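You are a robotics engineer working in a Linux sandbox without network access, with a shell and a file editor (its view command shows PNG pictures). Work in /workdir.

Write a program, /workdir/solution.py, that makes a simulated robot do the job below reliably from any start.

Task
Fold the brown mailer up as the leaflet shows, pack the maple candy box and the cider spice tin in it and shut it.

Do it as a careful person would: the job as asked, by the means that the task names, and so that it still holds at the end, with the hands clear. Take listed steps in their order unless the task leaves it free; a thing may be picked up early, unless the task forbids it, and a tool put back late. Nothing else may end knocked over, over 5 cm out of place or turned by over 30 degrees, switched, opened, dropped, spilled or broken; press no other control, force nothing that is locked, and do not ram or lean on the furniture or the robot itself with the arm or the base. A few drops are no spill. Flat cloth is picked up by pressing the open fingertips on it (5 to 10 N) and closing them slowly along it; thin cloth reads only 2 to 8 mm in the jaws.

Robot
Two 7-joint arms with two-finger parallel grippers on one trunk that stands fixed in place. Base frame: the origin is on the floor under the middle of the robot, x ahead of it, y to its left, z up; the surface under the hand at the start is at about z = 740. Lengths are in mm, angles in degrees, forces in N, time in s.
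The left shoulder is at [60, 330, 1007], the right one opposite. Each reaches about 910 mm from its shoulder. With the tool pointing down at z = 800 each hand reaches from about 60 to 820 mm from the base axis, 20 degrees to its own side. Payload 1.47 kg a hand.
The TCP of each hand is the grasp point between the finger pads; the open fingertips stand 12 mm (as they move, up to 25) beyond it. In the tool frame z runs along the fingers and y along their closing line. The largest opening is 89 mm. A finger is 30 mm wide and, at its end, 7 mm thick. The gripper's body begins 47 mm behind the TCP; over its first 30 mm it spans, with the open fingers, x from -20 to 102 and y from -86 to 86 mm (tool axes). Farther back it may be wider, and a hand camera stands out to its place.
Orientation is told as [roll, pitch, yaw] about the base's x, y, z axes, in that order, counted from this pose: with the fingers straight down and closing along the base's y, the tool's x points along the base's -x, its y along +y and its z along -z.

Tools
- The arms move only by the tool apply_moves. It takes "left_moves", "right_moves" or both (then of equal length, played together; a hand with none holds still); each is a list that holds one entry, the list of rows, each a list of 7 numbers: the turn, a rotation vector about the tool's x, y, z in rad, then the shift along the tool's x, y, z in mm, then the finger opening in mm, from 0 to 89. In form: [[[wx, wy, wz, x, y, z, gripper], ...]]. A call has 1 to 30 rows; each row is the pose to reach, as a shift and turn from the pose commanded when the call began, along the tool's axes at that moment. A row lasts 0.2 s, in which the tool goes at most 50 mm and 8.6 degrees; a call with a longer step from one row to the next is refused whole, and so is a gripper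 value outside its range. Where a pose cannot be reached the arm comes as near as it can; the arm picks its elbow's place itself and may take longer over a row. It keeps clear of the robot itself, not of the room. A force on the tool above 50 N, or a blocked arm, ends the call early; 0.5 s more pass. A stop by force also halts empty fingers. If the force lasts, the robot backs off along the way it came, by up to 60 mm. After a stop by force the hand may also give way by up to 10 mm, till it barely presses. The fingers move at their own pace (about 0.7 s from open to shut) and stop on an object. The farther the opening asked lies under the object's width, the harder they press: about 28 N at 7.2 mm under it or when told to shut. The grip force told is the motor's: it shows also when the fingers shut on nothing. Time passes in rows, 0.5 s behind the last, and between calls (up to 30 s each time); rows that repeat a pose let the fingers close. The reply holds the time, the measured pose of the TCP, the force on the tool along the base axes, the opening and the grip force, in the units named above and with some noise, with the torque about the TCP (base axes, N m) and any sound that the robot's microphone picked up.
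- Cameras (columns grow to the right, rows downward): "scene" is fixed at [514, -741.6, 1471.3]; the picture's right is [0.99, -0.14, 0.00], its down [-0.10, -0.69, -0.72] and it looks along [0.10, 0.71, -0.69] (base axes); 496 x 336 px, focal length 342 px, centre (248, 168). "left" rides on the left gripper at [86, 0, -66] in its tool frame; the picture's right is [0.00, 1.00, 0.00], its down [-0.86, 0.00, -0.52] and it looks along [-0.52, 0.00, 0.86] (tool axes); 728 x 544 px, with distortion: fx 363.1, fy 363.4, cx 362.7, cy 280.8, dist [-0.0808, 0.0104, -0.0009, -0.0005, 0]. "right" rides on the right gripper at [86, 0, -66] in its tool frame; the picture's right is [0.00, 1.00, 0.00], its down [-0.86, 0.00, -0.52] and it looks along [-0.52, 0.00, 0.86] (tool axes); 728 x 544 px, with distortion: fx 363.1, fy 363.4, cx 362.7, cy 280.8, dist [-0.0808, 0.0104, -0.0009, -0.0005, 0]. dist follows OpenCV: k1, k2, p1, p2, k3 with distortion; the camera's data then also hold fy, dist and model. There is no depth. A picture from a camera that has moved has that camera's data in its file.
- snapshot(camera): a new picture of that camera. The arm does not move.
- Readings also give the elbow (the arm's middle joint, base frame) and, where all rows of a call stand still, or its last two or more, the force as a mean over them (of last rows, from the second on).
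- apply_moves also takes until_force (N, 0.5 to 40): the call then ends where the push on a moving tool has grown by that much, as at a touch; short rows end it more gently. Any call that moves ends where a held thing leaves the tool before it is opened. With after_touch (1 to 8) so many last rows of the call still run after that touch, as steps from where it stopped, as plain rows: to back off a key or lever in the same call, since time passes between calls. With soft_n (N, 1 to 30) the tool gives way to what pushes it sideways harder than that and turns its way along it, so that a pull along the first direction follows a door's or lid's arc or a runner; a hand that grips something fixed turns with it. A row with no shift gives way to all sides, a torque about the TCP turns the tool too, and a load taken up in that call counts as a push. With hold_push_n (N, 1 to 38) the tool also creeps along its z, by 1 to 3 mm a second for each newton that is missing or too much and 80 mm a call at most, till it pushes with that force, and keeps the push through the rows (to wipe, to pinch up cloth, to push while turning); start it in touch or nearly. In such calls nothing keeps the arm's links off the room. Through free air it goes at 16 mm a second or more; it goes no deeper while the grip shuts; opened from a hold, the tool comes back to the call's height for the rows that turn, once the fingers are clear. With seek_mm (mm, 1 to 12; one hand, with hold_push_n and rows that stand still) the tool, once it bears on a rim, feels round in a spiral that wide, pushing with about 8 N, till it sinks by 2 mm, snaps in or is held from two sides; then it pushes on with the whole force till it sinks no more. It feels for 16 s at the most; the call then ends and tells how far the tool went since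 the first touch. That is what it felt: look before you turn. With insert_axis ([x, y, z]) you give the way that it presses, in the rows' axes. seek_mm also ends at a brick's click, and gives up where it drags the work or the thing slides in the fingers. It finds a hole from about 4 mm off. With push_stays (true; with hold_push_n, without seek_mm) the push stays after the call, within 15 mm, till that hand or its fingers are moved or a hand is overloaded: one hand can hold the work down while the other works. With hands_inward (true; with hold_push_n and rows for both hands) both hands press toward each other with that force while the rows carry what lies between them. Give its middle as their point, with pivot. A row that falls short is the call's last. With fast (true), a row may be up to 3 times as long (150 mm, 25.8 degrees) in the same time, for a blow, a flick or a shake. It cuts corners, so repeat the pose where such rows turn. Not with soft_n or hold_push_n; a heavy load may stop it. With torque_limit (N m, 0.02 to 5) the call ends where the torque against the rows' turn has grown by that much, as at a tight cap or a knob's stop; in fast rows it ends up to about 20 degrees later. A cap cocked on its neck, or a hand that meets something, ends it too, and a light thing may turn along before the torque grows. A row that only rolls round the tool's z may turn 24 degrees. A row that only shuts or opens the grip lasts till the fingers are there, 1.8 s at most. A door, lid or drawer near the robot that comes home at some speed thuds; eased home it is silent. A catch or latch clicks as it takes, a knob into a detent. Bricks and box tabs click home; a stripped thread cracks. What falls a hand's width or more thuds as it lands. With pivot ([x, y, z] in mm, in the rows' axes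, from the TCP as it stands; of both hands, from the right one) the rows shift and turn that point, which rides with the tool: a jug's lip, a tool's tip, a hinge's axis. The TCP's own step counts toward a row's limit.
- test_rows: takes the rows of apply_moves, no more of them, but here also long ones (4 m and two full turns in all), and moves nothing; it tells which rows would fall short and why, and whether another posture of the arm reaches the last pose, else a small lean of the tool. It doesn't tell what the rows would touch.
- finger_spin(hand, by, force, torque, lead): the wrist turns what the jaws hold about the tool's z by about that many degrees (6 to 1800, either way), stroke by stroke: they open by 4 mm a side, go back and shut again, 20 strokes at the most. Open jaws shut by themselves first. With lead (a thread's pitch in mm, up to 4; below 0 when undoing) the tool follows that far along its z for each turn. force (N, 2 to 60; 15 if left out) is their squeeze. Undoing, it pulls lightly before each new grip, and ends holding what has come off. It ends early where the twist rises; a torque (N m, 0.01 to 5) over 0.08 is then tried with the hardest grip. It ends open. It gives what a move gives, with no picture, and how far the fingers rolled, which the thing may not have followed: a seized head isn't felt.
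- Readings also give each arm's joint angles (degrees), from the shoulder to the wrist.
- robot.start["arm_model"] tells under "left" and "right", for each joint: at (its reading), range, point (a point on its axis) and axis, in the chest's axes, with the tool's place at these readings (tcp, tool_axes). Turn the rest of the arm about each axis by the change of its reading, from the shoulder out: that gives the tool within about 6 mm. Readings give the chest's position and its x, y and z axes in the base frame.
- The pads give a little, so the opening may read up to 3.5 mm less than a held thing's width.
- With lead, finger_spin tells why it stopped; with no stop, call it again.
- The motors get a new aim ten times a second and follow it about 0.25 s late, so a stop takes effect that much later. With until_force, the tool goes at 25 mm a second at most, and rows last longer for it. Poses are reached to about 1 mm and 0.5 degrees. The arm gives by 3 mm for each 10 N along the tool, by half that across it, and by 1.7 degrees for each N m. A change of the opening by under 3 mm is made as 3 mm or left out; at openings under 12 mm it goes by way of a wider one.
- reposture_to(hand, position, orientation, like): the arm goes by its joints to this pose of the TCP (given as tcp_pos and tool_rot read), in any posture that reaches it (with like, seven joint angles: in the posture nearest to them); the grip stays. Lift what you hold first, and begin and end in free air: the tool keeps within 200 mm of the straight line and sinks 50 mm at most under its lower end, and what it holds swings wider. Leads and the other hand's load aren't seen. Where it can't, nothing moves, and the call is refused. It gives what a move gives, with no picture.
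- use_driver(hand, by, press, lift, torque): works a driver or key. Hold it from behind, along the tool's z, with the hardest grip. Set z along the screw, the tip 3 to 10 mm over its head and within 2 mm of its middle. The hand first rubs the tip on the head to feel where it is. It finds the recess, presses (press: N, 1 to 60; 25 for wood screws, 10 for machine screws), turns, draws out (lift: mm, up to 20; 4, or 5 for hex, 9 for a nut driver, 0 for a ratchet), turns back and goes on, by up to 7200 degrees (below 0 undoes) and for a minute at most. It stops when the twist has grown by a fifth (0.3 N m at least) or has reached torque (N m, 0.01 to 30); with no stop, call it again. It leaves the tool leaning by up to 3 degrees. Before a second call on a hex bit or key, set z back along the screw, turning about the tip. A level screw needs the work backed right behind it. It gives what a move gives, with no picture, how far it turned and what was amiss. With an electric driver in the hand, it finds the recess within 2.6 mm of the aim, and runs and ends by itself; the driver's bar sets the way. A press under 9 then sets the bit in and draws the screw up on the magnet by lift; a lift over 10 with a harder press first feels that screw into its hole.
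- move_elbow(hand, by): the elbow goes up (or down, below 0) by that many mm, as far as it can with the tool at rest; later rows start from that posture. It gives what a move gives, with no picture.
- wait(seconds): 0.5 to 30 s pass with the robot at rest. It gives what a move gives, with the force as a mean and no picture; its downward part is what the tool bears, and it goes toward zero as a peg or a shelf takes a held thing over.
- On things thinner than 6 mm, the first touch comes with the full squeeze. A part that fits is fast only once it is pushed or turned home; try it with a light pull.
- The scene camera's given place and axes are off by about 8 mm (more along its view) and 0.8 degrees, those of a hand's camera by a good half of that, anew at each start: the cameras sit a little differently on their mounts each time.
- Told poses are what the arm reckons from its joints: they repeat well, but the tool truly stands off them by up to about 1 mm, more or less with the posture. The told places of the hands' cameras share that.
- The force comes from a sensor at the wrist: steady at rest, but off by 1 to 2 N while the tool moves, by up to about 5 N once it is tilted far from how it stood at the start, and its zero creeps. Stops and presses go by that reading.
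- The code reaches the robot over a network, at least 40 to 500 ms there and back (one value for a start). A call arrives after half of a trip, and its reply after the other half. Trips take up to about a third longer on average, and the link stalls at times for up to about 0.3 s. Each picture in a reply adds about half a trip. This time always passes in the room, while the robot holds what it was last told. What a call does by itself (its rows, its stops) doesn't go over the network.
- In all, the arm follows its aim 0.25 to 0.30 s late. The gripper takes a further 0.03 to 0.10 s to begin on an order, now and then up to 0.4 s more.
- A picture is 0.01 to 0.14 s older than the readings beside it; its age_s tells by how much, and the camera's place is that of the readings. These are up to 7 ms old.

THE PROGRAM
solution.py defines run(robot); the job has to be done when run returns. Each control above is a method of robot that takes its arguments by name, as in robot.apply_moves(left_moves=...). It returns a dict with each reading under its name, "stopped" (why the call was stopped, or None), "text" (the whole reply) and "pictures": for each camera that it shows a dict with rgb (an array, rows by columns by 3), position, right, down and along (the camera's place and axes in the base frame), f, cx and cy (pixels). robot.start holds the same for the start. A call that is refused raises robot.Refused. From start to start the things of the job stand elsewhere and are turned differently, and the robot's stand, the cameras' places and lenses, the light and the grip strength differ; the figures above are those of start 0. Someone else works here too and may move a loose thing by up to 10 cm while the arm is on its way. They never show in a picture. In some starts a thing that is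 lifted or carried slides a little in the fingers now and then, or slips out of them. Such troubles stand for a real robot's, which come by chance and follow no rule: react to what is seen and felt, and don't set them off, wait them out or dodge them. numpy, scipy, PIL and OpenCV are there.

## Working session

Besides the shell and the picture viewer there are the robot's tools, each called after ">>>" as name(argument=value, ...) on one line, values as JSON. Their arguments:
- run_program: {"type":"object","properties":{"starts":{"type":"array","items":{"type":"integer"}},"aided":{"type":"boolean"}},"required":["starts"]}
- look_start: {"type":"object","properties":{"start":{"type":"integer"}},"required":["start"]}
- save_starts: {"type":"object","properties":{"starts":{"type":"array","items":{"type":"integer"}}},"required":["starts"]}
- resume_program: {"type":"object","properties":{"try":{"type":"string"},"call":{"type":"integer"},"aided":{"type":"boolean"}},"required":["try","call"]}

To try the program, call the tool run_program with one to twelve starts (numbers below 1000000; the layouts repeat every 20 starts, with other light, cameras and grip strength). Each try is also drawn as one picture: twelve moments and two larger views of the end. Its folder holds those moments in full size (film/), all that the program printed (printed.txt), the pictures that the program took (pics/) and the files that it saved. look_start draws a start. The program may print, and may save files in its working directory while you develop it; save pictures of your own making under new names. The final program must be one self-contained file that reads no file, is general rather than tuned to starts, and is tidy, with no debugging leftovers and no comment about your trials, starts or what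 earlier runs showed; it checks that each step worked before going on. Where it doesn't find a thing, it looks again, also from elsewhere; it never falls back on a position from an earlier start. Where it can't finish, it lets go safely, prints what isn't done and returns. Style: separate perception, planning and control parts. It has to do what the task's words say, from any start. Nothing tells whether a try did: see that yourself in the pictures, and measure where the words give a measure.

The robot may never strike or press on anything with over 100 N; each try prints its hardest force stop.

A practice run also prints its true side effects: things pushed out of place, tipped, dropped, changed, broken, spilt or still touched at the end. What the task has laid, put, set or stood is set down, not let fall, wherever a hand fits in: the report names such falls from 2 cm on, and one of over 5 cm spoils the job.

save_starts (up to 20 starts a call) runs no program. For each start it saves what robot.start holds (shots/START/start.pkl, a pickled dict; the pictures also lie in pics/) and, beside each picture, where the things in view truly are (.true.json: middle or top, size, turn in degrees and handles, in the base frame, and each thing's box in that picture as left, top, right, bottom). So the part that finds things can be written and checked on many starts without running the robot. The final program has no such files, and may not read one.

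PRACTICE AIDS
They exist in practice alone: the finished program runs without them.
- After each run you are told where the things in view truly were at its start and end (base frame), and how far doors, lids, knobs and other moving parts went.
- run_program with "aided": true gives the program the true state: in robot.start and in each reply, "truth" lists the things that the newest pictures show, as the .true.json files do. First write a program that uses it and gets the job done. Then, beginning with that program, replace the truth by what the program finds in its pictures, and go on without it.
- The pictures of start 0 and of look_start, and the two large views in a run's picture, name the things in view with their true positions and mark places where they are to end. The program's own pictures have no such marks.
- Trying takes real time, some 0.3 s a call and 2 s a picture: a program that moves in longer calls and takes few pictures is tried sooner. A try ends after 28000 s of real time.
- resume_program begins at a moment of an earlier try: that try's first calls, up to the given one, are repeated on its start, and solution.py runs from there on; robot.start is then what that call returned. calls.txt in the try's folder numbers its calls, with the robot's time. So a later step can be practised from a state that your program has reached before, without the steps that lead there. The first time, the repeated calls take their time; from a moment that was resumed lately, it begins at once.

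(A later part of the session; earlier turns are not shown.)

```bash
cd /workdir; cat src/b_perception.py
```

```text
# ======================================================================================================================
# Perception
# ======================================================================================================================

class View:
    """A picture with its camera model. The mount is the camera's own error: a shift and a turn in its axes."""

    def __init__(self, camera, picture, mount=np.zeros(6)):
        self.camera, self.picture = camera, picture
        self.focal = vec(picture["f"], picture.get("fy", picture["f"]))
        self.centre = vec(picture["cx"], picture["cy"])
        self.dist = np.array(picture.get("dist", np.zeros(5)), float)
        self.rgb = cv2.GaussianBlur(np.asarray(picture["rgb"], np.float32), (0, 0), 0.8)
        self.set_mount(mount)

        red, green, blue = np.moveaxis(cv2.GaussianBlur(self.rgb, (0, 0), 1.0) + 4, 2, 0)
        warmth, yellowness = np.log(red / green), np.log(green / blue)
        greenish = (warmth < -0.06) & (green > blue) & (green > 60)
        if greenish.mean() > 0.02:
            cast, light = np.median(warmth[greenish]) + 0.19, np.median(green[greenish])
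        else:
            cast, light = 0.0, 130.0
        dark = (np.maximum(red, green) < 0.52 * light) & (np.abs(warmth - cast - 0.1) < 0.2) & (yellowness < 0.3)
        dark = cv2.morphologyEx((dark | (red + green < 60)).astype(np.uint8), cv2.MORPH_OPEN, np.ones((9, 9)))
        self.gripper = cv2.dilate(dark, np.ones((7, 7))) > 0
        self.green = (warmth < cast - 0.05) & ~self.gripper
        self.card = (np.abs(warmth - cast - 0.18) < 0.13) & (yellowness > 0.14) & ~self.gripper
        self.red = (warmth > cast + 0.5) & (yellowness < 0.25) & (red > 70)
        self.white = ((np.minimum(red, blue) > min(1.25 * light, 190)) & (yellowness < 0.2 + cast / 2)
                      & (np.abs(warmth - cast / 2) < 0.13))

    def set_mount(self, mount):
        told = np.column_stack([self.picture[key] for key in ("right", "down", "along")])
        self.position = np.asarray(self.picture["position"], float) + told @ mount[:3]
        self.axes = told @ Rotation.from_rotvec(np.radians(mount[3:])).as_matrix()

    def project(self, points):
        """Pixels of points in the base frame; those out of the lens's field come out far off the picture."""
        local = (points - self.position) @ self.axes
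        depth = np.maximum(local[..., 2], 1e-3)
        x, y = local[..., 0] / depth, local[..., 1] / depth
        r2 = np.minimum(x * x + y * y, 3.0)
        k1, k2, p1, p2, k3 = self.dist
        scale = 1 + r2 * (k1 + r2 * (k2 + r2 * k3))
        bent = np.stack([x * scale + 2 * p1 * x * y + p2 * (r2 + 2 * x * x),
                         y * scale + 2 * p2 * x * y + p1 * (r2 + 2 * y * y)], -1)
        return np.where(r2[..., None] < 3.0, self.centre + self.focal * bent, -1e4)

    def sample(self, image, pixels, outside=0.0):
        pixels = np.asarray(pixels, np.float32)
        return cv2.remap(image.astype(np.float32, copy=False), pixels[..., 0], pixels[..., 1], cv2.INTER_LINEAR,
                         borderValue=outside)

    def share(self, mask, points):
        """The share of the points that fall on the mask, among those that are in sight; None if few are."""
        pixels = self.project(points)[None]
        seen = self.sample(self.gripper, pixels, outside=1.0) < 0.5
        return float(self.sample(mask, pixels)[seen].mean()) if seen.mean() > 0.15 else None


class Plan:
    """A level raster over the work area: rows run along x, columns along y."""

    def __init__(self, z, step, x_range=(280, 940), y_range=(-700, 700)):
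        self.step, self.corner = step, vec(x_range[0], y_range[0])
        x, y = np.meshgrid(np.arange(*x_range, step), np.arange(*y_range, step), indexing="ij")
        self.points = np.stack([x, y, np.full(x.shape, z)], -1)

    def place(self, row, column):
        return self.corner + self.step * vec(row, column)


def locate_blank(views, table_z):
    """The rough frame of the flat blank by its outline on the green top, or None."""
    plan = Plan(table_z + CARD, 4.0)
    evidence = sum(view.sample(view.card * 1.0 - view.green, view.project(plan.points)) for view in views)
    evidence = cv2.copyMakeBorder(np.clip(evidence, -1, 1), 80, 80, 80, 80, cv2.BORDER_CONSTANT, value=0)
    best = (0.0, None)
    for yaw in range(-70, 71, 2):
        shape = np.zeros((161, 161), np.uint8)
        for panel in PANELS.values():
            corners = panel.outline @ turn(Z, yaw)[:2, :2].T / plan.step + 80
            cv2.fillConvexPoly(shape, np.round(corners[:, ::-1] * 16).astype(np.int32), 1, shift=4)
        ring = cv2.dilate(shape, np.ones((9, 9))) - shape
        template = (shape / shape.sum() - ring / ring.sum()).astype(np.float32) / 2
        _, score, _, (column, row) = cv2.minMaxLoc(cv2.matchTemplate(evidence, template, cv2.TM_CCORR))
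        if score > best[0]:
            best = (score, Frame(*plan.place(row, column), table_z, yaw))
    return best[1] if best[0] > 0.55 else None


def locate_table_edge(views, table_z):
    """A frame on the table's front edge with u pointing onto the table, or None. A wooden rim borders the green."""
    rim = 4.5
    plan = Plan(table_z, 1.0, (280, 640), (-450, 450))
    found = []
    for view in views:
        pixels = view.project(plan.points[:, ::5])
        rgb = view.sample(view.rgb, pixels)
        green = (view.sample(view.green, pixels) > 0.5).astype(np.uint8)
        green = cv2.morphologyEx(green, cv2.MORPH_OPEN, np.ones((15, 7)))
        wood = rgb[..., 0] > 1.18 * rgb[..., 1] + 2
        for column, row in enumerate(green.argmax(0)):
            if row > 5 and wood[row - 4:row, column].any():
                found.append(plan.place(row - 0.5, 5 * column))
    if len(found) < 30:
        return None
    x, y = np.array(found).T
    offset, slope = np.median(x), 0.0
    for band in (25, 8, 3):
        close = np.abs(x - offset - slope * y) < band
        if close.sum() < 25:
            return None
        slope, offset = np.polyfit(y[close], x[close], 1)
    return Frame(offset - rim, 0.0, table_z, -math.degrees(math.atan(slope)))


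def locate_item(view, item, table_z):
    """The frame of an item lying on the table (u along its length) by its white top or label, or None."""
    plan = Plan(table_z + item.height, 1.5)
    pixels = view.project(plan.points)
    white, red, green = (view.sample(mask, pixels) > 0.5 for mask in (view.white, view.red, view.green))
    brightness = view.sample(view.rgb[..., 0], pixels)
    bright = cv2.morphologyEx((white | red).astype(np.uint8), cv2.MORPH_CLOSE, np.ones((5, 5)))
    label = (item.length, item.width) if item is CANDY else (0.9 * item.length, 0.8 * item.width)
    for contour in cv2.findContours(bright, cv2.RETR_EXTERNAL, cv2.CHAIN_APPROX_NONE)[0]:
        (column, row), sides, angle = cv2.minAreaRect(contour)
        size = np.sort(sides)[::-1] * plan.step
        if not (np.all(size > vec(*label) - 9) and np.all(size < vec(*label) + 20)):
            continue
        blob = cv2.drawContours(np.zeros_like(bright), [contour], 0, 1, -1)
        ring = cv2.dilate(blob, np.ones((21, 21))) > cv2.dilate(blob, np.ones((5, 5)))
        if green[ring].mean() < 0.4 or white[blob > 0].mean() < 0.4:
            continue
        if np.median(brightness[ring]) > 0.7 * np.median(brightness[white & (blob > 0)]):
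            continue
        if (red[blob > 0].mean() > 0.08) != (item is CANDY):
            continue
        if item is TIN:
            m = cv2.moments(blob, True)
            heading = math.degrees(math.atan2(2 * m["mu11"], m["mu20"] - m["mu02"])) / 2
        else:
            heading = angle if sides[0] > sides[1] else angle + 90
        return Frame(*plan.place(row, column), table_z, 90 - heading)
    return None


def make_edge_samples(spacing=5.0):
    """Points along the panels' borders: the panel's number, the point, and the way out of the panel there."""
    numbers, points, outward = [], [], []
    for number, panel in enumerate(PANELS.values()):
        for start, end in zip(panel.outline, np.roll(panel.outline, -1, 0)):
            length = np.linalg.norm(end - start)
            count = int(length // spacing) - 1
            for share in (np.arange(count) + 1) / (count + 1):
                numbers.append(number)
                points.append((*(start + share * (end - start)), CARD / 2))
                outward.append(((end - start)[1] / length, (start - end)[0] / length, 0))
    return np.array(numbers), np.array(points), np.array(outward)


EDGE_PANEL, EDGE_POINT, EDGE_OUTWARD = make_edge_samples()


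class Shape:
    """The mailer at a place with its fold angles."""

    def __init__(self, frame, angles):
        self.frame, self.angles = frame, dict(angles)
        poses = panel_poses(angles).values()
        self.rotations = np.array([frame.axes @ rotation for rotation, _ in poses])
        self.shifts = np.array([frame.to_base(shift) for _, shift in poses])

    def changed(self, step, free):
        """The shape after a step in u, v, yaw and the free angles."""
        folded = {name: self.angles.get(name, 0.0) + change for name, change in zip(free, step[3:])}
        return Shape(self.frame.moved(*step[:3]), {**self.angles, **folded})

    def place(self, numbers, points):
        return np.einsum("nij,nj->ni", self.rotations[numbers], points) + self.shifts[numbers]

    def first_hit(self, eye, targets, skip):
        """Where the rays from the eye through the targets first meet a panel: the distance and its number, or -1."""
        rays = (targets - eye) / np.linalg.norm(targets - eye, axis=1)[:, None]
        nearest, hit = np.full(len(rays), np.inf), np.full(len(rays), -1)
        for number, panel in enumerate(PANELS.values()):
            origin, local = (eye - self.shifts[number]) @ self.rotations[number], rays @ self.rotations[number]
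            distance = (CARD / 2 - origin[2]) / np.where(np.abs(local[:, 2]) < 1e-6, 1e-6, local[:, 2])
            sides = np.roll(panel.outline, -1, 0) - panel.outline
            reach = (origin[:2] + distance[:, None] * local[:, :2])[:, None] - panel.outline
            inside = ((sides[:, 0] * reach[..., 1] - sides[:, 1] * reach[..., 0])
                      > -1.5 * np.linalg.norm(sides, axis=1)).all(1)
            closer = inside & (distance > 0) & (distance < nearest) & (skip != number)
            nearest[closer], hit[closer] = distance[closer], number
        return nearest, hit


class Outline:
    """The edges of a shape that a view should show, each with the picture's edges found along its normal."""

    def __init__(self, view, shape, table_edge, reach):
        self.view, self.reach = view, reach
        middle = shape.place(EDGE_PANEL, EDGE_POINT)
        normals = shape.rotations[EDGE_PANEL][:, :, 2]
        outward = np.einsum("nij,nj->ni", shape.rotations[EDGE_PANEL], EDGE_OUTWARD)
        sight = middle - view.position
        distance = np.linalg.norm(sight, axis=1)
        across = np.cross(sight, np.cross(normals, outward))
        across /= np.linalg.norm(across, axis=1)[:, None] + 1e-9
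        across *= np.where((across * outward).sum(1) < 0, -1, 1)[:, None]
        faces = np.sign((across * normals).sum(1))
        points = EDGE_POINT + faces[:, None] * Z * CARD / 2
        rims = shape.place(EDGE_PANEL, points)

        front, _ = shape.first_hit(view.position, rims, EDGE_PANEL)
        beyond, behind = shape.first_hit(view.position, rims + 4 * across, EDGE_PANEL)
        level = np.abs((shape.rotations[behind][:, :, 2] * normals).sum(1)) > 0.9
        hidden = (front < distance - 6) | (behind >= 0) & ((beyond < distance + 12) & level | (beyond < distance))
        ground = view.position + sight * ((table_edge.origin[2] - view.position[2])
                                          / np.minimum(sight[:, 2], -1e-3))[:, None]
        on_green = (behind < 0) & (table_edge.to_local(ground)[:, 0] > 10)

        pixels = view.project(rims)
        along = view.project(rims + np.cross(normals, outward)) - pixels
        along /= np.linalg.norm(along, axis=1)[:, None] + 1e-9
        normal = along[:, ::-1] * (1, -1)
        normal *= np.sign(((view.project(rims + across) - pixels) * normal).sum(1))[:, None]
        keep = ~hidden & (view.sample(view.gripper, pixels[None], outside=1.0)[0] < 0.01)

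        self.numbers, self.points, self.on_green = EDGE_PANEL[keep], points[keep], on_green[keep]
        self.pixels, self.normal = pixels[keep], normal[keep]
        self.offsets, self.strengths = self.find_edges(along[keep]) if keep.any() else (np.zeros((0, 6)),) * 2

    def find_edges(self, along):
        """The six clearest edges on each normal: their offsets in pixels and their strengths from 0 to 1."""
        view, steps = self.view, np.arange(-self.reach - 2, self.reach + 3.0)
        lines = self.pixels[:, None] + steps[None, :, None] * self.normal[:, None]
        rgb = np.mean([view.sample(view.rgb, lines + k * along[:, None]) for k in (-2, 0, 2)], 0) + 4
        blocked = view.sample(view.gripper, lines, outside=1.0) > 0.01
        level = (rgb[:, 2:] + rgb[:, :-2]).mean(2) / 2
        slope = (rgb[:, 2:] - rgb[:, :-2]) / level[..., None] / 2
        greening, shading = (slope[..., 1] - slope[..., 0]) / 0.05, slope.mean(2) / 0.04
        response = np.where(self.on_green[:, None], np.maximum(greening, 0), np.hypot(greening, shading))
        response[blocked[:, 2:] | blocked[:, :-2]] = 0
        before, peak, after = response[:, :-2], response[:, 1:-1], response[:, 2:]
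        offsets = steps[2:-2] + np.clip((after - before) / (2 * (2 * peak - before - after) + 1e-9), -0.5, 0.5)
        strengths = np.where((peak > before) & (peak >= after), peak ** 3 / (peak ** 3 + 0.4), 0)
        strengths *= np.where(self.on_green, 1.0, 0.6)[:, None]
        best = np.argsort(-strengths, axis=1)[:, :6]
        return np.take_along_axis(offsets, best, 1), np.take_along_axis(strengths, best, 1)

    def drift(self, shape):
        """How far each edge point of another shape lies from this outline's, along the normal."""
        return ((self.view.project(shape.place(self.numbers, self.points)) - self.pixels) * self.normal).sum(1)


def align_edges(slopes, offsets, strengths, prior, spread, search):
    """The step of the parameters that lays the model's edges on the picture's, and each edge point's support.

    An edge point moves by slopes @ step. The step is expected at prior, give or take spread. With search, the
    best of many random steps are polished; else only the zero step is.
    """
    def match(step, width):
        weights = strengths * np.exp(-0.5 * ((offsets - (slopes @ step)[:, None]) / width) ** 2)
        best = weights.argmax(1)[:, None]
        return np.take_along_axis(offsets, best, 1)[:, 0], np.take_along_axis(weights, best, 1)[:, 0]

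    def merit(step, width):
        return match(step, width)[1].sum() - 2 * (((step - prior) / spread) ** 2).sum()

    def polish(step):
        for width in (4, 3, 2.2, 1.6, 1.2, 1.2):
            targets, weights = match(step, width)
            weighted = slopes.T * weights / (2 + width) ** 2
            step = np.linalg.solve(weighted @ slopes + np.diag(spread ** -2.0),
                                   weighted @ targets + prior / spread ** 2)
        return step

    def scan(step):
        for k in range(3, len(step)):
            trials = [step + np.eye(len(step))[k] * spread[k] * t for t in np.linspace(-2, 2, 21)]
            step = max(trials, key=lambda trial: merit(trial, 2.0))
        return step

    starts = [np.zeros(len(spread))]
    if search:
        trials = np.zeros((600, len(spread)))
        trials[:, :3] = prior[:3] + np.random.default_rng(0).normal(size=(600, 3)) * spread[:3]
        starts += sorted(trials, key=lambda trial: -merit(trial, 3.0))[:8]
        starts = [scan(polish(scan(start))) for start in starts]
    step = max((polish(start) for start in starts), key=lambda trial: merit(trial, 1.5))
    return step, match(step, 2.0)[1]


Fit = namedtuple("Fit", "shape quality support")


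def fit_mailer(views, guess, table_edge, play, slack=(8.0, 8.0, 3.0)):
    """Fit the mailer's place, and the angles named in play (each with its likely error), to the views' edges.

    The result's quality, and its support for each panel in sight, are the shares of edge points that were found.
    """
    free, spread = list(play), vec(*slack, *play.values())
    shape, total = guess, np.zeros(len(spread))
    for reach, search in ((36, True), (20, True), (8, False)):
        outlines = [Outline(view, shape, table_edge, reach) for view in views]
        numbers = np.concatenate([outline.numbers for outline in outlines])
        if len(numbers) < 30:
            return Fit(guess, 0.0, {})
        nudged = [shape.changed(step, free) for step in 0.1 * np.eye(len(spread))]
        slopes = np.vstack([np.column_stack([outline.drift(s) / 0.1 for s in nudged]) for outline in outlines])
        step, weights = align_edges(slopes, np.vstack([outline.offsets for outline in outlines]),
                                    np.vstack([outline.strengths for outline in outlines]), -total, spread, search)
        shape, total = shape.changed(step, free), total + step
    found = weights > 0.2
    support = {name: found[numbers == k].mean() for k, name in enumerate(PANELS) if (numbers == k).sum() >= 5}
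    return Fit(shape, found.mean(), support)


def calibrate(views, guess, table_edge):
    """Find the flat blank and the errors of both hand cameras' mounts together, from views with different yaws."""
    spread = vec(20, 20, 6, *([3.0] * 3 + [0.35] * 3) * 2)
    shape, total = Shape(guess, {}), np.zeros(len(spread))

    def mount(values, camera):
        return values[3:].reshape(2, 6)[HANDS.index(camera)]

    def drift(outline, step):
        outline.view.set_mount(mount(total + step, outline.view.camera))
        return outline.drift(shape.changed(step[:3], []))

    for width in (12, 6, 3, 1.5, 1.5):
        for view in views:
            view.set_mount(mount(total, view.camera))
        outlines = [Outline(view, shape, table_edge, int(2.5 * width) + 3) for view in views]
        slopes = np.vstack([np.column_stack([drift(outline, step) / 0.05 for step in 0.05 * np.eye(len(spread))])
                            for outline in outlines])
        offsets = np.vstack([outline.offsets for outline in outlines])
        strengths = np.vstack([outline.strengths * outline.on_green[:, None] for outline in outlines])
        step = np.zeros(len(spread))
        for _ in range(5):
            weights = strengths * np.exp(-0.5 * ((offsets - (slopes @ step)[:, None]) / width) ** 2)
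            targets = (weights * offsets).sum(1) / (weights.sum(1) + 1e-9)
            weighted = slopes.T * weights.max(1) / (1 + width) ** 2
            step = np.linalg.solve(weighted @ slopes + np.diag(spread ** -2.0),
                                   weighted @ targets - total / spread ** 2)
        shape, total = shape.changed(step[:3], []), total + step
    for view in views:
        view.set_mount(mount(total, view.camera))
    quality = (weights.max(1) > 0.3).sum() / max(1, sum(outline.on_green.sum() for outline in outlines))
    return shape.frame, {hand: mount(total, hand) for hand in HANDS}, quality
```

```bash
cd /workdir; cat src/c_planning.py
```

```text
# ======================================================================================================================
# Planning
# ======================================================================================================================

# A pose of the TCP with the finger opening and the speed toward it in mm a row. None keeps what was there.
Waypoint = namedtuple("Waypoint", "position rotation gap speed", defaults=(None, None, None, 40.0))
STAY = Waypoint()

OVERHANG = 27.0  # The floor's middle lies this far behind the table's edge while the walls are folded.
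INSET = 90.0  # And this far once the box is formed.


def fingers(gap):
    return Waypoint(gap=gap)


def shifted(waypoint, shift, speed=40.0):
    return waypoint._replace(position=waypoint.position + shift, speed=speed)


def finger_reach(gap):
    """How far the fingertips stand beyond the TCP."""
    return float(np.interp(gap, [0, 15, 30, 45, 60, 75, 89], [23.8, 24.3, 24.1, 22.8, 20.4, 16.6, 11.5]))


def upright(yaw=0.0, pitch=0.0, lean=0.0):
    """Fingers down. At yaw 0 they close along v; pitch tips the hand toward the robot and lean toward the left."""
    return turn(X, -lean) @ turn(Y, -pitch) @ turn(Z, yaw) @ TOOL_DOWN


def pointing(heading, slope, camera_side):
    """Fingers along a heading (0 is u, 90 is v) and sloping down, with the camera toward the given side."""
    along = vec(cosd(heading) * cosd(slope), sind(heading) * cosd(slope), -sind(slope))
    side = camera_side - along * (along @ camera_side)
    side /= np.linalg.norm(side)
    return np.column_stack([side, np.cross(along, side), along])


def tips_at(frame, point, rotation, gap=0.0, speed=40.0):
    """The waypoint that puts the middle between the fingertips at a point of the frame."""
    rotation = frame.axes @ rotation
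    return Waypoint(frame.to_base(point) - finger_reach(gap) * rotation[:, 2], rotation, gap, speed)


def contact(rotation, push, gap=0.0, finger=0):
    """From the middle between the tips to where they first meet a face that they push.

    Finger 1 or -1 means that finger alone (on the tool's +y or -y side), 0 means both.
    """
    corners = np.array([(x, side * (gap / 2 + y), z) for side in ([finger] if finger else [1, -1])
                        for x in (-15, 15) for y, z in ((0, 0), (7, 0), (12, -6))]) @ rotation.T
    depth = corners @ push
    return corners[depth > depth.max() - 1.2].mean(0)


def push_at(frame, point, push, rotation, speed=40.0):
    """The waypoint at which the shut fingers touch a face at this point."""
    return tips_at(frame, vec(*point) - contact(rotation, push), rotation, 0.0, speed)


def look_pose(frame, hand, outward=False):
    """Beside and above the mailer, with the camera toward the robot or outward."""
    s = SIDE[hand]
    if outward:
        return tips_at(frame, (10, s * 175, 180), upright(-s * 90))
    return tips_at(frame, (-10, s * 155, 200), upright(s * 10))


# ---- Sliding the blank ---------------------------------------------------------------------------------------------

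def cage_corners(frame, goal):
    """Which of the inner corners between a side strip and an ear each hand takes: 1 the back one, -1 the front one.

    Two diagonal corners cage the blank. The front one is taken on the side that lies farther on the table.
    """
    return {"left": -1, "right": 1} if frame.yaw < goal.yaw else {"left": 1, "right": -1}


def cage_point(hand, corner, clearance):
    return corner * (STRIP_EDGE + 7.5 + clearance), SIDE[hand] * (EAR_END + 15.5 + clearance)


def cage_pose(frame, hand, corner, clearance, height, speed=40.0):
    return tips_at(frame, (*cage_point(hand, corner, clearance), height), upright(-SIDE[hand] * 90), 0.0, speed)


def slide_frames(frame, goal):
    count = int(max(np.linalg.norm(goal.origin - frame.origin) / 12, abs(goal.yaw - frame.yaw) / 3)) + 1
    return [frame.blend(goal, k / count) for k in range(count + 1)]


def room_for_slide(frame, goal, item, place):
    """How far an item stays from the blank and the fingers while they slide."""
    corners = cage_corners(frame, goal)
    outlines = [panel.outline for panel in PANELS.values()]
    outlines += [cage_point(hand, corners[hand], 12) + vec((-16, -18), (16, -18), (16, 18), (-16, 18))
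                 for hand in HANDS]
    swept = np.vstack([np.linspace(outline, np.roll(outline, -1, 0), 6).reshape(-1, 2) for outline in outlines])
    swept = np.column_stack([swept, np.zeros(len(swept))])
    local = place.to_local(np.vstack([step.to_base(swept) for step in slide_frames(frame, goal)]))
    return np.linalg.norm(np.maximum(np.abs(local[:, :2]) - (item.length / 2, item.width / 2), 0), axis=1).min()


def work_place(frame, table_edge, places):
    """Where to fold, near the robot's middle, and the items that are in the way there."""
    def in_the_way(goal):
        return [item for item, place in places.items() if room_for_slide(frame, goal, item, place) < 12]

    goals = [table_edge.moved(OVERHANG, v) for v in sorted(range(-75, 46, 10), key=lambda v: abs(v + 10))]
    goal = min(goals, key=lambda goal: len(in_the_way(goal)))
    return goal, in_the_way(goal)


def parking_place(frame, goal, item, place):
    """The nearest place farther out where an item is clear of the slide."""
    s = np.sign(goal.to_local(place.origin)[1])
    for distance in range(30, 200, 10):
        spot = Frame(*(place.origin + s * distance * goal.axes[:, 1]), place.yaw)
        if room_for_slide(frame, goal, item, spot) > 35:
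            break
    return spot


# ---- Back and front wall -------------------------------------------------------------------------------------------

LEANING = upright(-90, pitch=40)
HOLDING = upright(0, pitch=4)


def leaning_press(frame, u, height, speed=40.0):
    """The left hand leans toward the robot, so that the back wall can be folded over toward it."""
    return push_at(frame, (u, 20, height), -Z, LEANING, speed)


def back_pusher(frame, angle, radius, heading, slope, v=-70.0, speed=25.0):
    """The right hand's shut fingers come from the side and push the back wall, or the lid on it, from below."""
    push = vec(-sind(angle), 0, cosd(angle))
    point = vec(HALF_DEPTH + radius * cosd(angle), v, CARD / 2 + radius * sind(angle)) - CARD / 2 * push
    over = max(angle, 90)
    return push_at(frame, point, push, pointing(heading, slope, vec(sind(over), 0, -cosd(over))), speed)


def back_wall_paths(frame):
    """Up by the tuck flap, down along the lid to the wall and over; and the way back."""
    fold = [(22, 190, 91, 22), (30, 190, 93, 18), (40, 190, 95, 15), (50, 190, 97, 15), (60, 190, 100, 15),
            (70, 190, 103, 15), (80, 190, 106, 15), (88, 190, 108, 15), (88, 120, 108, 17), (90, 70, 108, 20),
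            (92, 46, 108, 23), (105, 46, 106, 24), (120, 46, 106, 27), (130, 46, 106, 30), (141, 46, 106, 32)]
    back = [(120, 48, 108, 27), (100, 50, 108, 22), (80, 54, 108, 21), (60, 64, 108, 21), (55, 75, 108, 21, -175)]
    return [back_pusher(frame, *pose) for pose in fold], [back_pusher(frame, *pose) for pose in back]


def front_wall_paths(frame):
    """The left hand's fingers hook under the overhanging front wall and fold it over; and the way back."""
    rotation, v = upright(-90, pitch=37), 60

    def pusher(angle, radius):
        push = vec(sind(angle), 0, cosd(angle))
        point = vec(-HALF_DEPTH - radius * cosd(angle), v, CARD / 2 + radius * sind(angle)) - CARD / 2 * push
        return push_at(frame, point, push, rotation, 20)

    hook = [push_at(frame, (u, v, w), Z, rotation) for u, w in ((-130, 110), (-130, 30), (-126, -22), (-100, -22))]
    fold = [pusher(angle, 46) for angle in (0, 15, 30, 45, 60, 75, 90, 105, 120, 130, 141)]
    return hook + fold, [pusher(angle, 48) for angle in (120, 100, 80, 60)] + [hook[0]]


def ear_paths(frame, hand, wall, wall_angle):
    """The fingers come from the side and sweep an ear round to the inside of its wall; and the way back."""
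    s, way = SIDE[hand], 1 if wall == "back" else -1
    rotation, name = pointing(-s * 90, 27, X), f"{hand} {wall} ear"

    def pusher(angle, radius=36.0, clearance=0.0):
        pose, shift = panel_poses({wall: wall_angle, name: angle})[name]
        point = pose @ vec(way * (HALF_DEPTH + 36), s * (EAR_HINGE + radius), -clearance) + shift
        return tips_at(frame, point - contact(rotation, pose[:, 2] * (1, 1, 0)) * (1, 1, 0), rotation, 0.0, 20)

    start = pusher(0, clearance=14)
    fold = [shifted(start, frame.axes @ vec(0, s * 50, 10)), start]
    fold += [pusher(angle) for angle in (0, 20, 40, 60, 80, 100, 120, 140, 152, 163)]
    back = [pusher(angle, radius) for angle, radius in ((140, 40), (120, 42), (100, 42), (80, 42), (60, 50))]
    return fold, back + [tips_at(frame, (0, s * 180, 48), rotation)]


def straightening_path(frame, angles):
    """The right hand nudges the back wall (by the tuck flap) and the front wall upright."""
    rotation, shift = panel_poses(angles)["flap"]
    u, _, top = rotation @ vec(268, 0, 0) + shift
    points = [(u + 45, -125, 255, 40), (u + 45, -62, 240, 40), (u + 45, -62, top - 28, 40), (72, -62, 185, 20),
              (135, -62, 185, 15), (135, -62, 245, 40), (-40, -62, 245, 40), (-110, -62, 130, 40),
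              (-110, -62, 42, 40), (-70, -62, 42, 10), (-98, -62, 42, 8), (-98, -62, 110, 40)]
    return [tips_at(frame, (20, -175, 255), upright())] + [tips_at(frame, p[:3], upright(), 0.0, p[3]) for p in points]


# ---- Side walls ----------------------------------------------------------------------------------------------------

def strip_point(outer, roll, radius):
    """A point on the inner wall's underside and its normal, as (distance out, w), with the strip rolled so far."""
    def way(angle):
        return vec(cosd(angle), sind(angle))

    inner = outer + 2 * roll
    normal = way(inner + 90)
    point = vec(HALF_WIDTH, CARD / 2) + WALL * way(outer) + WALL_TOP * way(outer + roll) + radius * way(inner)
    return point - CARD / 2 * normal, normal


def side_rotation(hand, lean, yaw):
    return upright(SIDE[hand] * yaw, 4 + lean / 8, SIDE[hand] * lean)


def strip_pusher(frame, hand, outer, roll, u, lean, yaw, gap=0.0, radius=42.0, speed=20.0):
    """The fingers push the end of a side strip; when they are open, the one nearer the box's middle does."""
    s, rotation = SIDE[hand], side_rotation(hand, lean, yaw)
    (out, w), (push_out, push_w) = strip_point(outer, roll, radius)
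    offset = contact(rotation, vec(0, s * push_out, push_w), gap, -s if gap else 0) * (0, 1, 1)
    return tips_at(frame, vec(u, s * out, w) - offset, rotation, gap, speed)


def strip_lift_path(frame, hand, table_edge):
    """Hook under the part of a side strip that overhangs the table and lift it."""
    s, rotation = SIDE[hand], side_rotation(hand, 40, 99)
    u = -table_edge.to_local(frame.to_base((0, s * 215, 0)))[0] - 15
    hook = [push_at(frame, (u, s * v, w), Z, rotation) for v, w in ((236, 125), (236, 60), (236, -10), (208, -10))]
    lift = [(0, 0, u, 40, 99), (12, 3, u, 40, 99), (24, 5, u + 8, 40, 95), (36, 6, -28, 40, 90),
            (48, 6, -18, 38, 90), (60, 6, -12, 32, 90)]
    return hook + [strip_pusher(frame, hand, *pose) for pose in lift]


def strip_crease_path(frame, hand):
    """Crease the outer wall's foot and let the strip down again, so that it no longer tugs at the mailer."""
    up = [(75, 6, -10, 25, 90), (84, 6, -10, 20, 90), (90, 6, -10, 16, 90)]
    down = [(75, 4, -8, 22, 90), (60, 2, -6, 28, 90), (42, 0, -4, 32, 90)]
    return ([strip_pusher(frame, hand, *pose) for pose in up] + [STAY] * 8
            + [strip_pusher(frame, hand, *pose) for pose in down])


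def ear_pinch_paths(frame):
    """The left hand takes the ends of both left ears; pulling them down stands the front and back wall upright."""
    grip = [tips_at(frame, (0, 64, 72), HOLDING), tips_at(frame, (1, 96, 72), HOLDING, 40),
            tips_at(frame, (1, 96, 18), HOLDING, 40, 20), tips_at(frame, (1, EAR_HINGE, 18), HOLDING)] + [STAY] * 3
    return grip, [tips_at(frame, (0, EAR_HINGE, 2), HOLDING, 0.0, 4)]


def strip_roll_paths(frame, hand):
    """Stand the outer wall up and roll the strip over it; then straddle the wall and pinch it shut at its foot."""
    s = SIDE[hand]
    over = [(60, 4, -8, 28, 90), (75, 6, -6, 22, 90), (84, 6, -6, 14, 85), (88, 6, -8, 8, 70), (88, 6, -8, 5, 50),
            (88, 6, -8, 3, 25), (88, 6, -8, 0, 0), (89, 15, -6, 0, 0), (89, 25, -6, 0, 0), (89, 35, -6, 0, 0),
            (89, 45, -6, 0, 0)]
    straddle = [strip_pusher(frame, hand, 90, roll, -4, 0, 0, outside - strip_point(90, roll, radius)[0][0], radius, 6)
                for roll, radius, outside in ((45, 42, 116), (52, 42, 116), (60, 42, 114), (62, 42, 104),
                                              (68, 45, 102), (74, 50, 101))]
    pinch = [tips_at(frame, (-4, s * (99.7 - gap / 2), 9), HOLDING, gap, 2) for gap in (32, 22, 16, 9)]
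    return [strip_pusher(frame, hand, *pose) for pose in over], straddle, pinch + [fingers(0)] + [STAY] * 3


def wall_top_pose(frame, hand, height, gap=0.0, speed=40.0):
    return tips_at(frame, (-4, SIDE[hand] * 94.8, height), HOLDING, gap, speed)


# ---- Lid -----------------------------------------------------------------------------------------------------------

def wing_paths(frame, hand):
    """With the lid upright, one open finger sweeps a wing round and both pinch it onto the lid; and the way back."""
    s = SIDE[hand]
    rotation = upright(s * 90, 0, s * 70)

    def pusher(angle, behind=None, radius=37.0):
        push = vec(-cosd(angle), -s * sind(angle), 0)
        point = vec(HALF_DEPTH - radius * sind(angle), s * (WING_HINGE + radius * cosd(angle)), 122) - CARD / 2 * push
        gap = 62.0 if behind is None else min(62.0, behind - point[0])
        offset = contact(rotation, push, gap, s)
        return tips_at(frame, point - (offset[0], offset[1], 10), rotation, gap, 15)

    start = pusher(-25)
    fold = [shifted(start, frame.axes @ vec(0, s * 70, 60)), shifted(start, frame.axes @ vec(0, s * 40, 0)), start]
    fold += [pusher(angle) for angle in (0, 20, 40, 60, 80, 95)]
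    fold += [pusher(*pose) for pose in ((105, 64), (120, 58), (135, 56.5), (150, 56), (165, 55.5))]
    back = [pusher(*pose) for pose in ((150, 66), (130, 66, 38), (110, 66, 39), (90, None, 40), (70, None, 46))]
    return fold, back + [tips_at(frame, (20, s * 195, 155), rotation, 62)]


def flap_paths(frame, lid_angle):
    """The right hand takes the tuck flap from above and swings the lid back under it, which bends the flap."""
    def grip(back, gap=0.0, above=14.0, v=-45.0, speed=15.0):
        tilt = max(back, 0) * 17 / 95
        hinge = vec(HALF_DEPTH + LID * sind(back), v, LID_HINGE_W + LID * cosd(back))
        return tips_at(frame, hinge + above * vec(-sind(tilt), 0, cosd(tilt)), upright(90, tilt), gap, speed)

    take = [grip(-lid_angle, 0, 110, -135, 40), grip(-lid_angle, 60, 75, speed=40), grip(-lid_angle, 60, speed=25),
            grip(-lid_angle)] + [STAY] * 3
    fold = [grip(back) for back in (10, 20, 30, 40, 50, 60, 70, 80, 88, 95)]
    back = [grip(back) for back in (85, 75, 65, 54)] + [grip(54, 40), STAY, grip(54, 40, 100, speed=25)]
    return take, fold, back


RIM_HOLDING = turn(Y, -12) @ upright(-90, 0, 9)


def rim_press(frame, height, speed=40.0):
    """The left fingertips on the outer edge of the left wall's top, clear of the lid as it comes down."""
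    return tips_at(frame, (-28, 108, height), RIM_HOLDING, 0.0, speed)


def lid_point(opening, behind):
    """The point on the lid's outer face that lies so far behind the flap's crease, with the lid open so far."""
    return (vec(HALF_DEPTH, -25, LID_HINGE_W) + (LID - behind) * vec(-cosd(opening), 0, sind(opening))
            + CARD / 2 * vec(sind(opening), 0, cosd(opening)))


def lid_pusher(frame, opening, behind, tilt, gap, speed=20.0):
    """The rear one of the open fingers pushes the lid. With tilt the hand leans away from the robot."""
    rotation, slant = upright(90, -tilt), 90 - opening + tilt
    point = lid_point(opening, behind) + rotation[:, 1] * (gap / 2 + behind * sind(min(slant, 0)))
    point += vec(sind(opening), 0, cosd(opening)) * 7 * max(0.0, -cosd(slant))
    return tips_at(frame, point, rotation, gap, speed)


def corner_grip(frame, opening, flap, below):
    """One fingertip on the lid and one on the tuck flap set the angles of both."""
    slope = opening - flap
    hinge = vec(HALF_DEPTH - LID * cosd(opening), -25, LID_HINGE_W + LID * sind(opening))
    front = hinge + below * vec(-cosd(slope), 0, sind(slope)) + CARD / 2 * vec(sind(slope), 0, cosd(slope))
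    span = front - lid_point(opening, 40)
    tilt = math.degrees(math.atan2(span[2], -span[0]))
    return tips_at(frame, front - span / 2, upright(90, -tilt), np.linalg.norm(span), 8)


def closing_paths(frame, lid_angle):
    """Swing the lid forward, bend the flap in behind the front wall, then let go of the flap and push the lid home."""
    opening = 90 - lid_angle
    swing = [(155, 10, 12), (145, 11, 12), (130, 14, 12), (115, 22, 14), (100, 30, 16), (90, 35, 18), (75, 40, 24),
             (60, 40, 30)]
    swing = [pose for pose in swing if pose[0] < max(opening + 12, 61)]
    start = shifted(lid_pusher(frame, *swing[0], 85), frame.axes @ vec(12, 0, 0))
    above = tips_at(frame, (frame.to_local(start.position)[0] - 30, -90, 260), upright(90), 85)
    forward = [above, shifted(start._replace(rotation=frame.axes @ upright(90, -5)), 75 * Z), start]
    forward += [lid_pusher(frame, *pose, 85) for pose in swing]
    tuck = [corner_grip(frame, *pose) for pose in ((58, 64, 32), (50, 76, 32), (44, 90, 30), (38, 104, 28),
                                                   (35, 116, 26), (28, 116, 26), (23, 113, 26), (19, 109, 26))]
    home = [lid_pusher(frame, *pose, speed=4) for pose in ((18, 40, -22, 46), (16, 40, -8, 50), (13, 38, 6, 52),
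                                                          (7, 36, 12, 52), (0, 34, 12, 52), (-3, 34, 12, 52))]
    return forward, tuck, home


# ---- Packing -------------------------------------------------------------------------------------------------------

GRIP_HEIGHT = 6.5  # The fingertips' height above an item's underside.
WIDE_OPEN = 84.0


def item_pose(place, item, hand, height, gap, speed=40.0):
    """Across an item, at the one of its two yaws that the wrist reaches, with the tips that high once they grip."""
    s = SIDE[hand]
    yaw = s * 125 + wrap(place.yaw - s * 125, 180)
    return tips_at(place, (0, 0, height), upright(yaw - place.yaw), item.width, speed)._replace(gap=gap)


def box_pose(frame, item, hand, point, gap, speed=40.0):
    """With a held item lying along the mailer."""
    return tips_at(frame, point, upright(SIDE[hand] * 90), item.width, speed)._replace(gap=gap)
```

```bash
cd /workdir; cat src/d_control.py
```

```text
# ======================================================================================================================
# Control
# ======================================================================================================================

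class Slipped(Trouble):
    """What a hand carried has left it."""


class ArmModel:
    """An arm's kinematics, to choose its posture."""

    def __init__(self, start, hand):
        model = start["arm_model"][hand]
        chest, axes = vec(*start["chest position"]), np.array(start["chest axes"], float)
        self.zero, self.range = vec(*model["at"]), np.array(model["range"], float)
        self.points = np.array(model["point"]) @ axes + chest
        self.axes = np.array(model["axis"]) @ axes
        self.axes /= np.linalg.norm(self.axes, axis=1)[:, None]
        self.tcp = vec(*model["tcp"]) @ axes + chest
        self.tool = Rotation.from_matrix((np.array(model["tool_axes"]) @ axes).T).as_matrix()

    def forward(self, joints):
        rotation, shift, points, axes = np.eye(3), np.zeros(3), [], []
        for point, axis, angle in zip(self.points, self.axes, joints - self.zero):
            points.append(rotation @ point + shift)
            axes.append(rotation @ axis)
            joint = turn(axis, angle)
            rotation, shift = rotation @ joint, shift + rotation @ (point - joint @ point)
        return rotation @ self.tcp + shift, rotation @ self.tool, np.array(points), np.array(axes)

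    def solve(self, waypoint, seed):
        """Joint angles near the seed that reach the waypoint, or None."""
        joints = seed
        for k in range(60):
            position, rotation, points, axes = self.forward(joints)
            error = np.r_[(waypoint.position - position) / 300, rotation @ turn_between(rotation, waypoint.rotation)]
            jacobian = np.vstack([np.cross(axes, position - points).T / 300, axes.T])
            inverse = jacobian.T @ np.linalg.inv(jacobian @ jacobian.T + 1e-3 * np.eye(6))
            step = inverse @ error
            if k < 45:
                step += 0.3 * (np.eye(7) - inverse @ jacobian) @ np.radians(seed - joints)
            step *= min(1.0, 0.3 / (np.abs(step).max() + 1e-9))
            joints = np.clip(joints + np.degrees(step), self.range[:, 0] + 3, self.range[:, 1] - 3)
        return joints if np.linalg.norm(error) < 0.005 else None

    def posture(self, waypoint):
        """The posture at a waypoint with the elbow up, the wrist bent down and the joints off their limits."""
        def strain(joints):
            margin = np.minimum(joints - self.range[:, 0], self.range[:, 1] - joints).min()
            return (300 * (joints[5] < 5) + np.abs(joints[[2, 4, 6]]) @ (1, 0.3, 0.2) + 2 * max(0, 25 - margin))

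        reach = waypoint.position - self.points[0]
        heading = math.degrees(math.atan2(reach[1], reach[0])) * self.axes[0][2]
        wrists = ((0, 70, -120), (0, 70, 0), (0, 70, 120), (80, 80, -90), (-80, 80, 90), (80, 80, 90),
                  (-80, 80, -90), (50, 60, -130), (-50, 60, -130))
        found = [self.solve(waypoint, vec(heading, 10, 0, 110, *wrist)) for wrist in wrists]
        return min((joints for joints in found if joints is not None), key=strain, default=None)


class Arms:
    """Moves both hands through waypoints and keeps track of what they were told and what they feel."""

    def __init__(self, robot):
        self.robot, self.reading = robot, robot.start
        self.models = {hand: ArmModel(robot.start, hand) for hand in HANDS}
        self.aim = {hand: Waypoint(*self.pose(hand), min(89.0, max(0.0, self.width(hand)))) for hand in HANDS}
        self.presses = {}
        self.carrying = None
        self.clicks = 0

    def pose(self, hand):
        rotation = Rotation.from_euler("xyz", self.reading[f"{hand}_tool_rot"], degrees=True).as_matrix()
        return vec(*self.reading[f"{hand}_tcp_pos"]), rotation @ TOOL_DOWN

    def tips(self, hand):
        position, rotation = self.pose(hand)
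        return position + finger_reach(self.width(hand)) * rotation[:, 2]

    def width(self, hand):
        return float(self.reading[f"{hand}_gripper_width"])

    def force(self, hand):
        return vec(*self.reading[f"{hand}_force"])

    def call(self, control, **arguments):
        try:
            self.reading = getattr(self.robot, control)(**arguments)
        except self.robot.Refused as refusal:
            raise Trouble(f"{control} was refused: {refusal}") from refusal
        heard = [line for line in self.reading["text"].split("\n") if "heard" in line]
        self.clicks += sum(line.count("click") for line in heard)
        return self.reading["stopped"]

    def resync(self, hand):
        self.aim[hand] = Waypoint(*self.pose(hand), self.aim[hand].gap)

    def steps(self, hand, waypoints):
        """The waypoints cut into steps of one row each."""
        last, steps = self.aim[hand], []
        for waypoint in waypoints:
            goal = Waypoint(*(old if new is None else new for new, old in zip(waypoint, last)))
            shift, twist = goal.position - last.position, turn_between(last.rotation, goal.rotation)
            count = max(1, math.ceil(max(np.linalg.norm(shift) / goal.speed,
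                                         math.degrees(np.linalg.norm(twist)) / 7.5) - 1e-6))
            steps += [Waypoint(last.position + share * shift,
                               last.rotation @ Rotation.from_rotvec(share * twist).as_matrix(),
                               last.gap + share * (goal.gap - last.gap)) for share in np.arange(1, count + 1) / count]
            last = goal
        return steps

    def rows(self, hand, steps):
        position, rotation = self.aim[hand][:2]
        return [[*turn_between(rotation, step.rotation).tolist(), *((step.position - position) @ rotation).tolist(),
                 float(step.gap)] for step in steps]

    def move(self, hand, *waypoints, **options):
        return self.move_hands({hand: waypoints}, **options)

    def move_hands(self, paths, **options):
        """Play waypoints for one or both hands. True if the move ended at a touch that was asked for."""
        steps = {hand: self.steps(hand, waypoints) for hand, waypoints in paths.items()}
        length = max(map(len, steps.values()))
        steps = {hand: path + path[-1:] * (length - len(path)) for hand, path in steps.items()}
        done = false_alarms = 0
        while done < length:
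            batch = {hand: path[done:done + 30] for hand, path in steps.items()}
            stopped = self.call("apply_moves", **{f"{hand}_moves": [self.rows(hand, path)]
                                                  for hand, path in batch.items()}, **options)
            if not stopped:
                done += 30
                for hand, path in batch.items():
                    self.aim[hand] = path[-1]
                    self.check_arrival(hand, pushing="hold_push_n" in options)
                continue
            row = re.search(r"in row (\d+)", self.reading["text"])
            row = int(row.group(1)) - 1 if row else 0
            for hand, path in batch.items():
                self.aim[hand] = Waypoint(*self.pose(hand), path[min(row, len(path) - 1)].gap)
            if "left the tool" in stopped and self.carrying in paths:
                raise Slipped("the load slipped out of the fingers")
            touched = "until_force" in options and "as was asked" in stopped
            if not touched and ("left the tool" not in stopped or false_alarms >= 3):
                raise Trouble(f"a move was stopped: {stopped}")
            for hand in set(self.presses) - set(paths):
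                self.resync(hand)
                self.press(hand, self.presses[hand][1])
            if touched:
                return True
            done, false_alarms = done + row, false_alarms + 1
        return False

    def check_arrival(self, hand, pushing):
        position, rotation = self.pose(hand)
        miss = np.linalg.norm(position - self.aim[hand].position) - 0.6 * np.linalg.norm(self.force(hand))
        twist = math.degrees(np.linalg.norm(turn_between(rotation, self.aim[hand].rotation)))
        if pushing or miss > 3 or twist > 3:
            self.resync(hand)
        if not pushing and (miss > 10 or twist > 8):
            raise Trouble(f"the {hand} hand fell short of its aim")

    def swing(self, hand, waypoint):
        """Go to a waypoint in free air by the joints, into a posture from which the next moves are easy."""
        posture = self.models[hand].posture(waypoint)
        if posture is None:
            raise Trouble(f"a pose is out of the {hand} arm's reach")
        orientation = Rotation.from_matrix(waypoint.rotation @ TOOL_DOWN).as_euler("xyz", degrees=True)
        stopped = self.call("reposture_to", hand=hand, position=waypoint.position.tolist(),
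                            orientation=orientation.tolist(), like=posture.tolist())
        self.resync(hand)
        if stopped:
            raise Trouble(f"a swing was stopped: {stopped}")

    def press(self, hand, force):
        """Press down from touch and keep pressing. Aiming toward the shoulder offsets the arm's outward give."""
        inward = (self.models[hand].points[0] - self.aim[hand].position) * (1, 1, 0)
        way = 0.6 * inward / np.linalg.norm(inward) - Z
        way /= np.linalg.norm(way)
        self.presses[hand] = (way, force)
        self.move(hand, *[STAY] * 4, hold_push_n=float(-force * way[2]), push_stays=True,
                  insert_axis=(way @ self.aim[hand].rotation).tolist())
        if self.force(hand)[2] < force / 2:
            raise Trouble(f"the {hand} hand found nothing to press on")

    def let_up(self, hand):
        if hand in self.presses:
            way, _ = self.presses.pop(hand)
            eased = self.aim[hand].position - 9 * way
            steps = self.steps(hand, [Waypoint(eased, speed=4), Waypoint(eased + 14 * Z, speed=7)])
            self.call("apply_moves", **{f"{hand}_moves": [self.rows(hand, steps)]})
            self.resync(hand)

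    def rise(self, hand, height, speed=40.0):
        """Lift the fingertips to at least that height."""
        lift = height - self.tips(hand)[2]
        if lift > 1:
            self.move(hand, shifted(self.aim[hand], lift * Z, speed))

    def wait(self, seconds):
        self.call("wait", seconds=seconds)

    def picture(self, hand):
        return self.robot.snapshot(camera=hand)["pictures"][hand]
```

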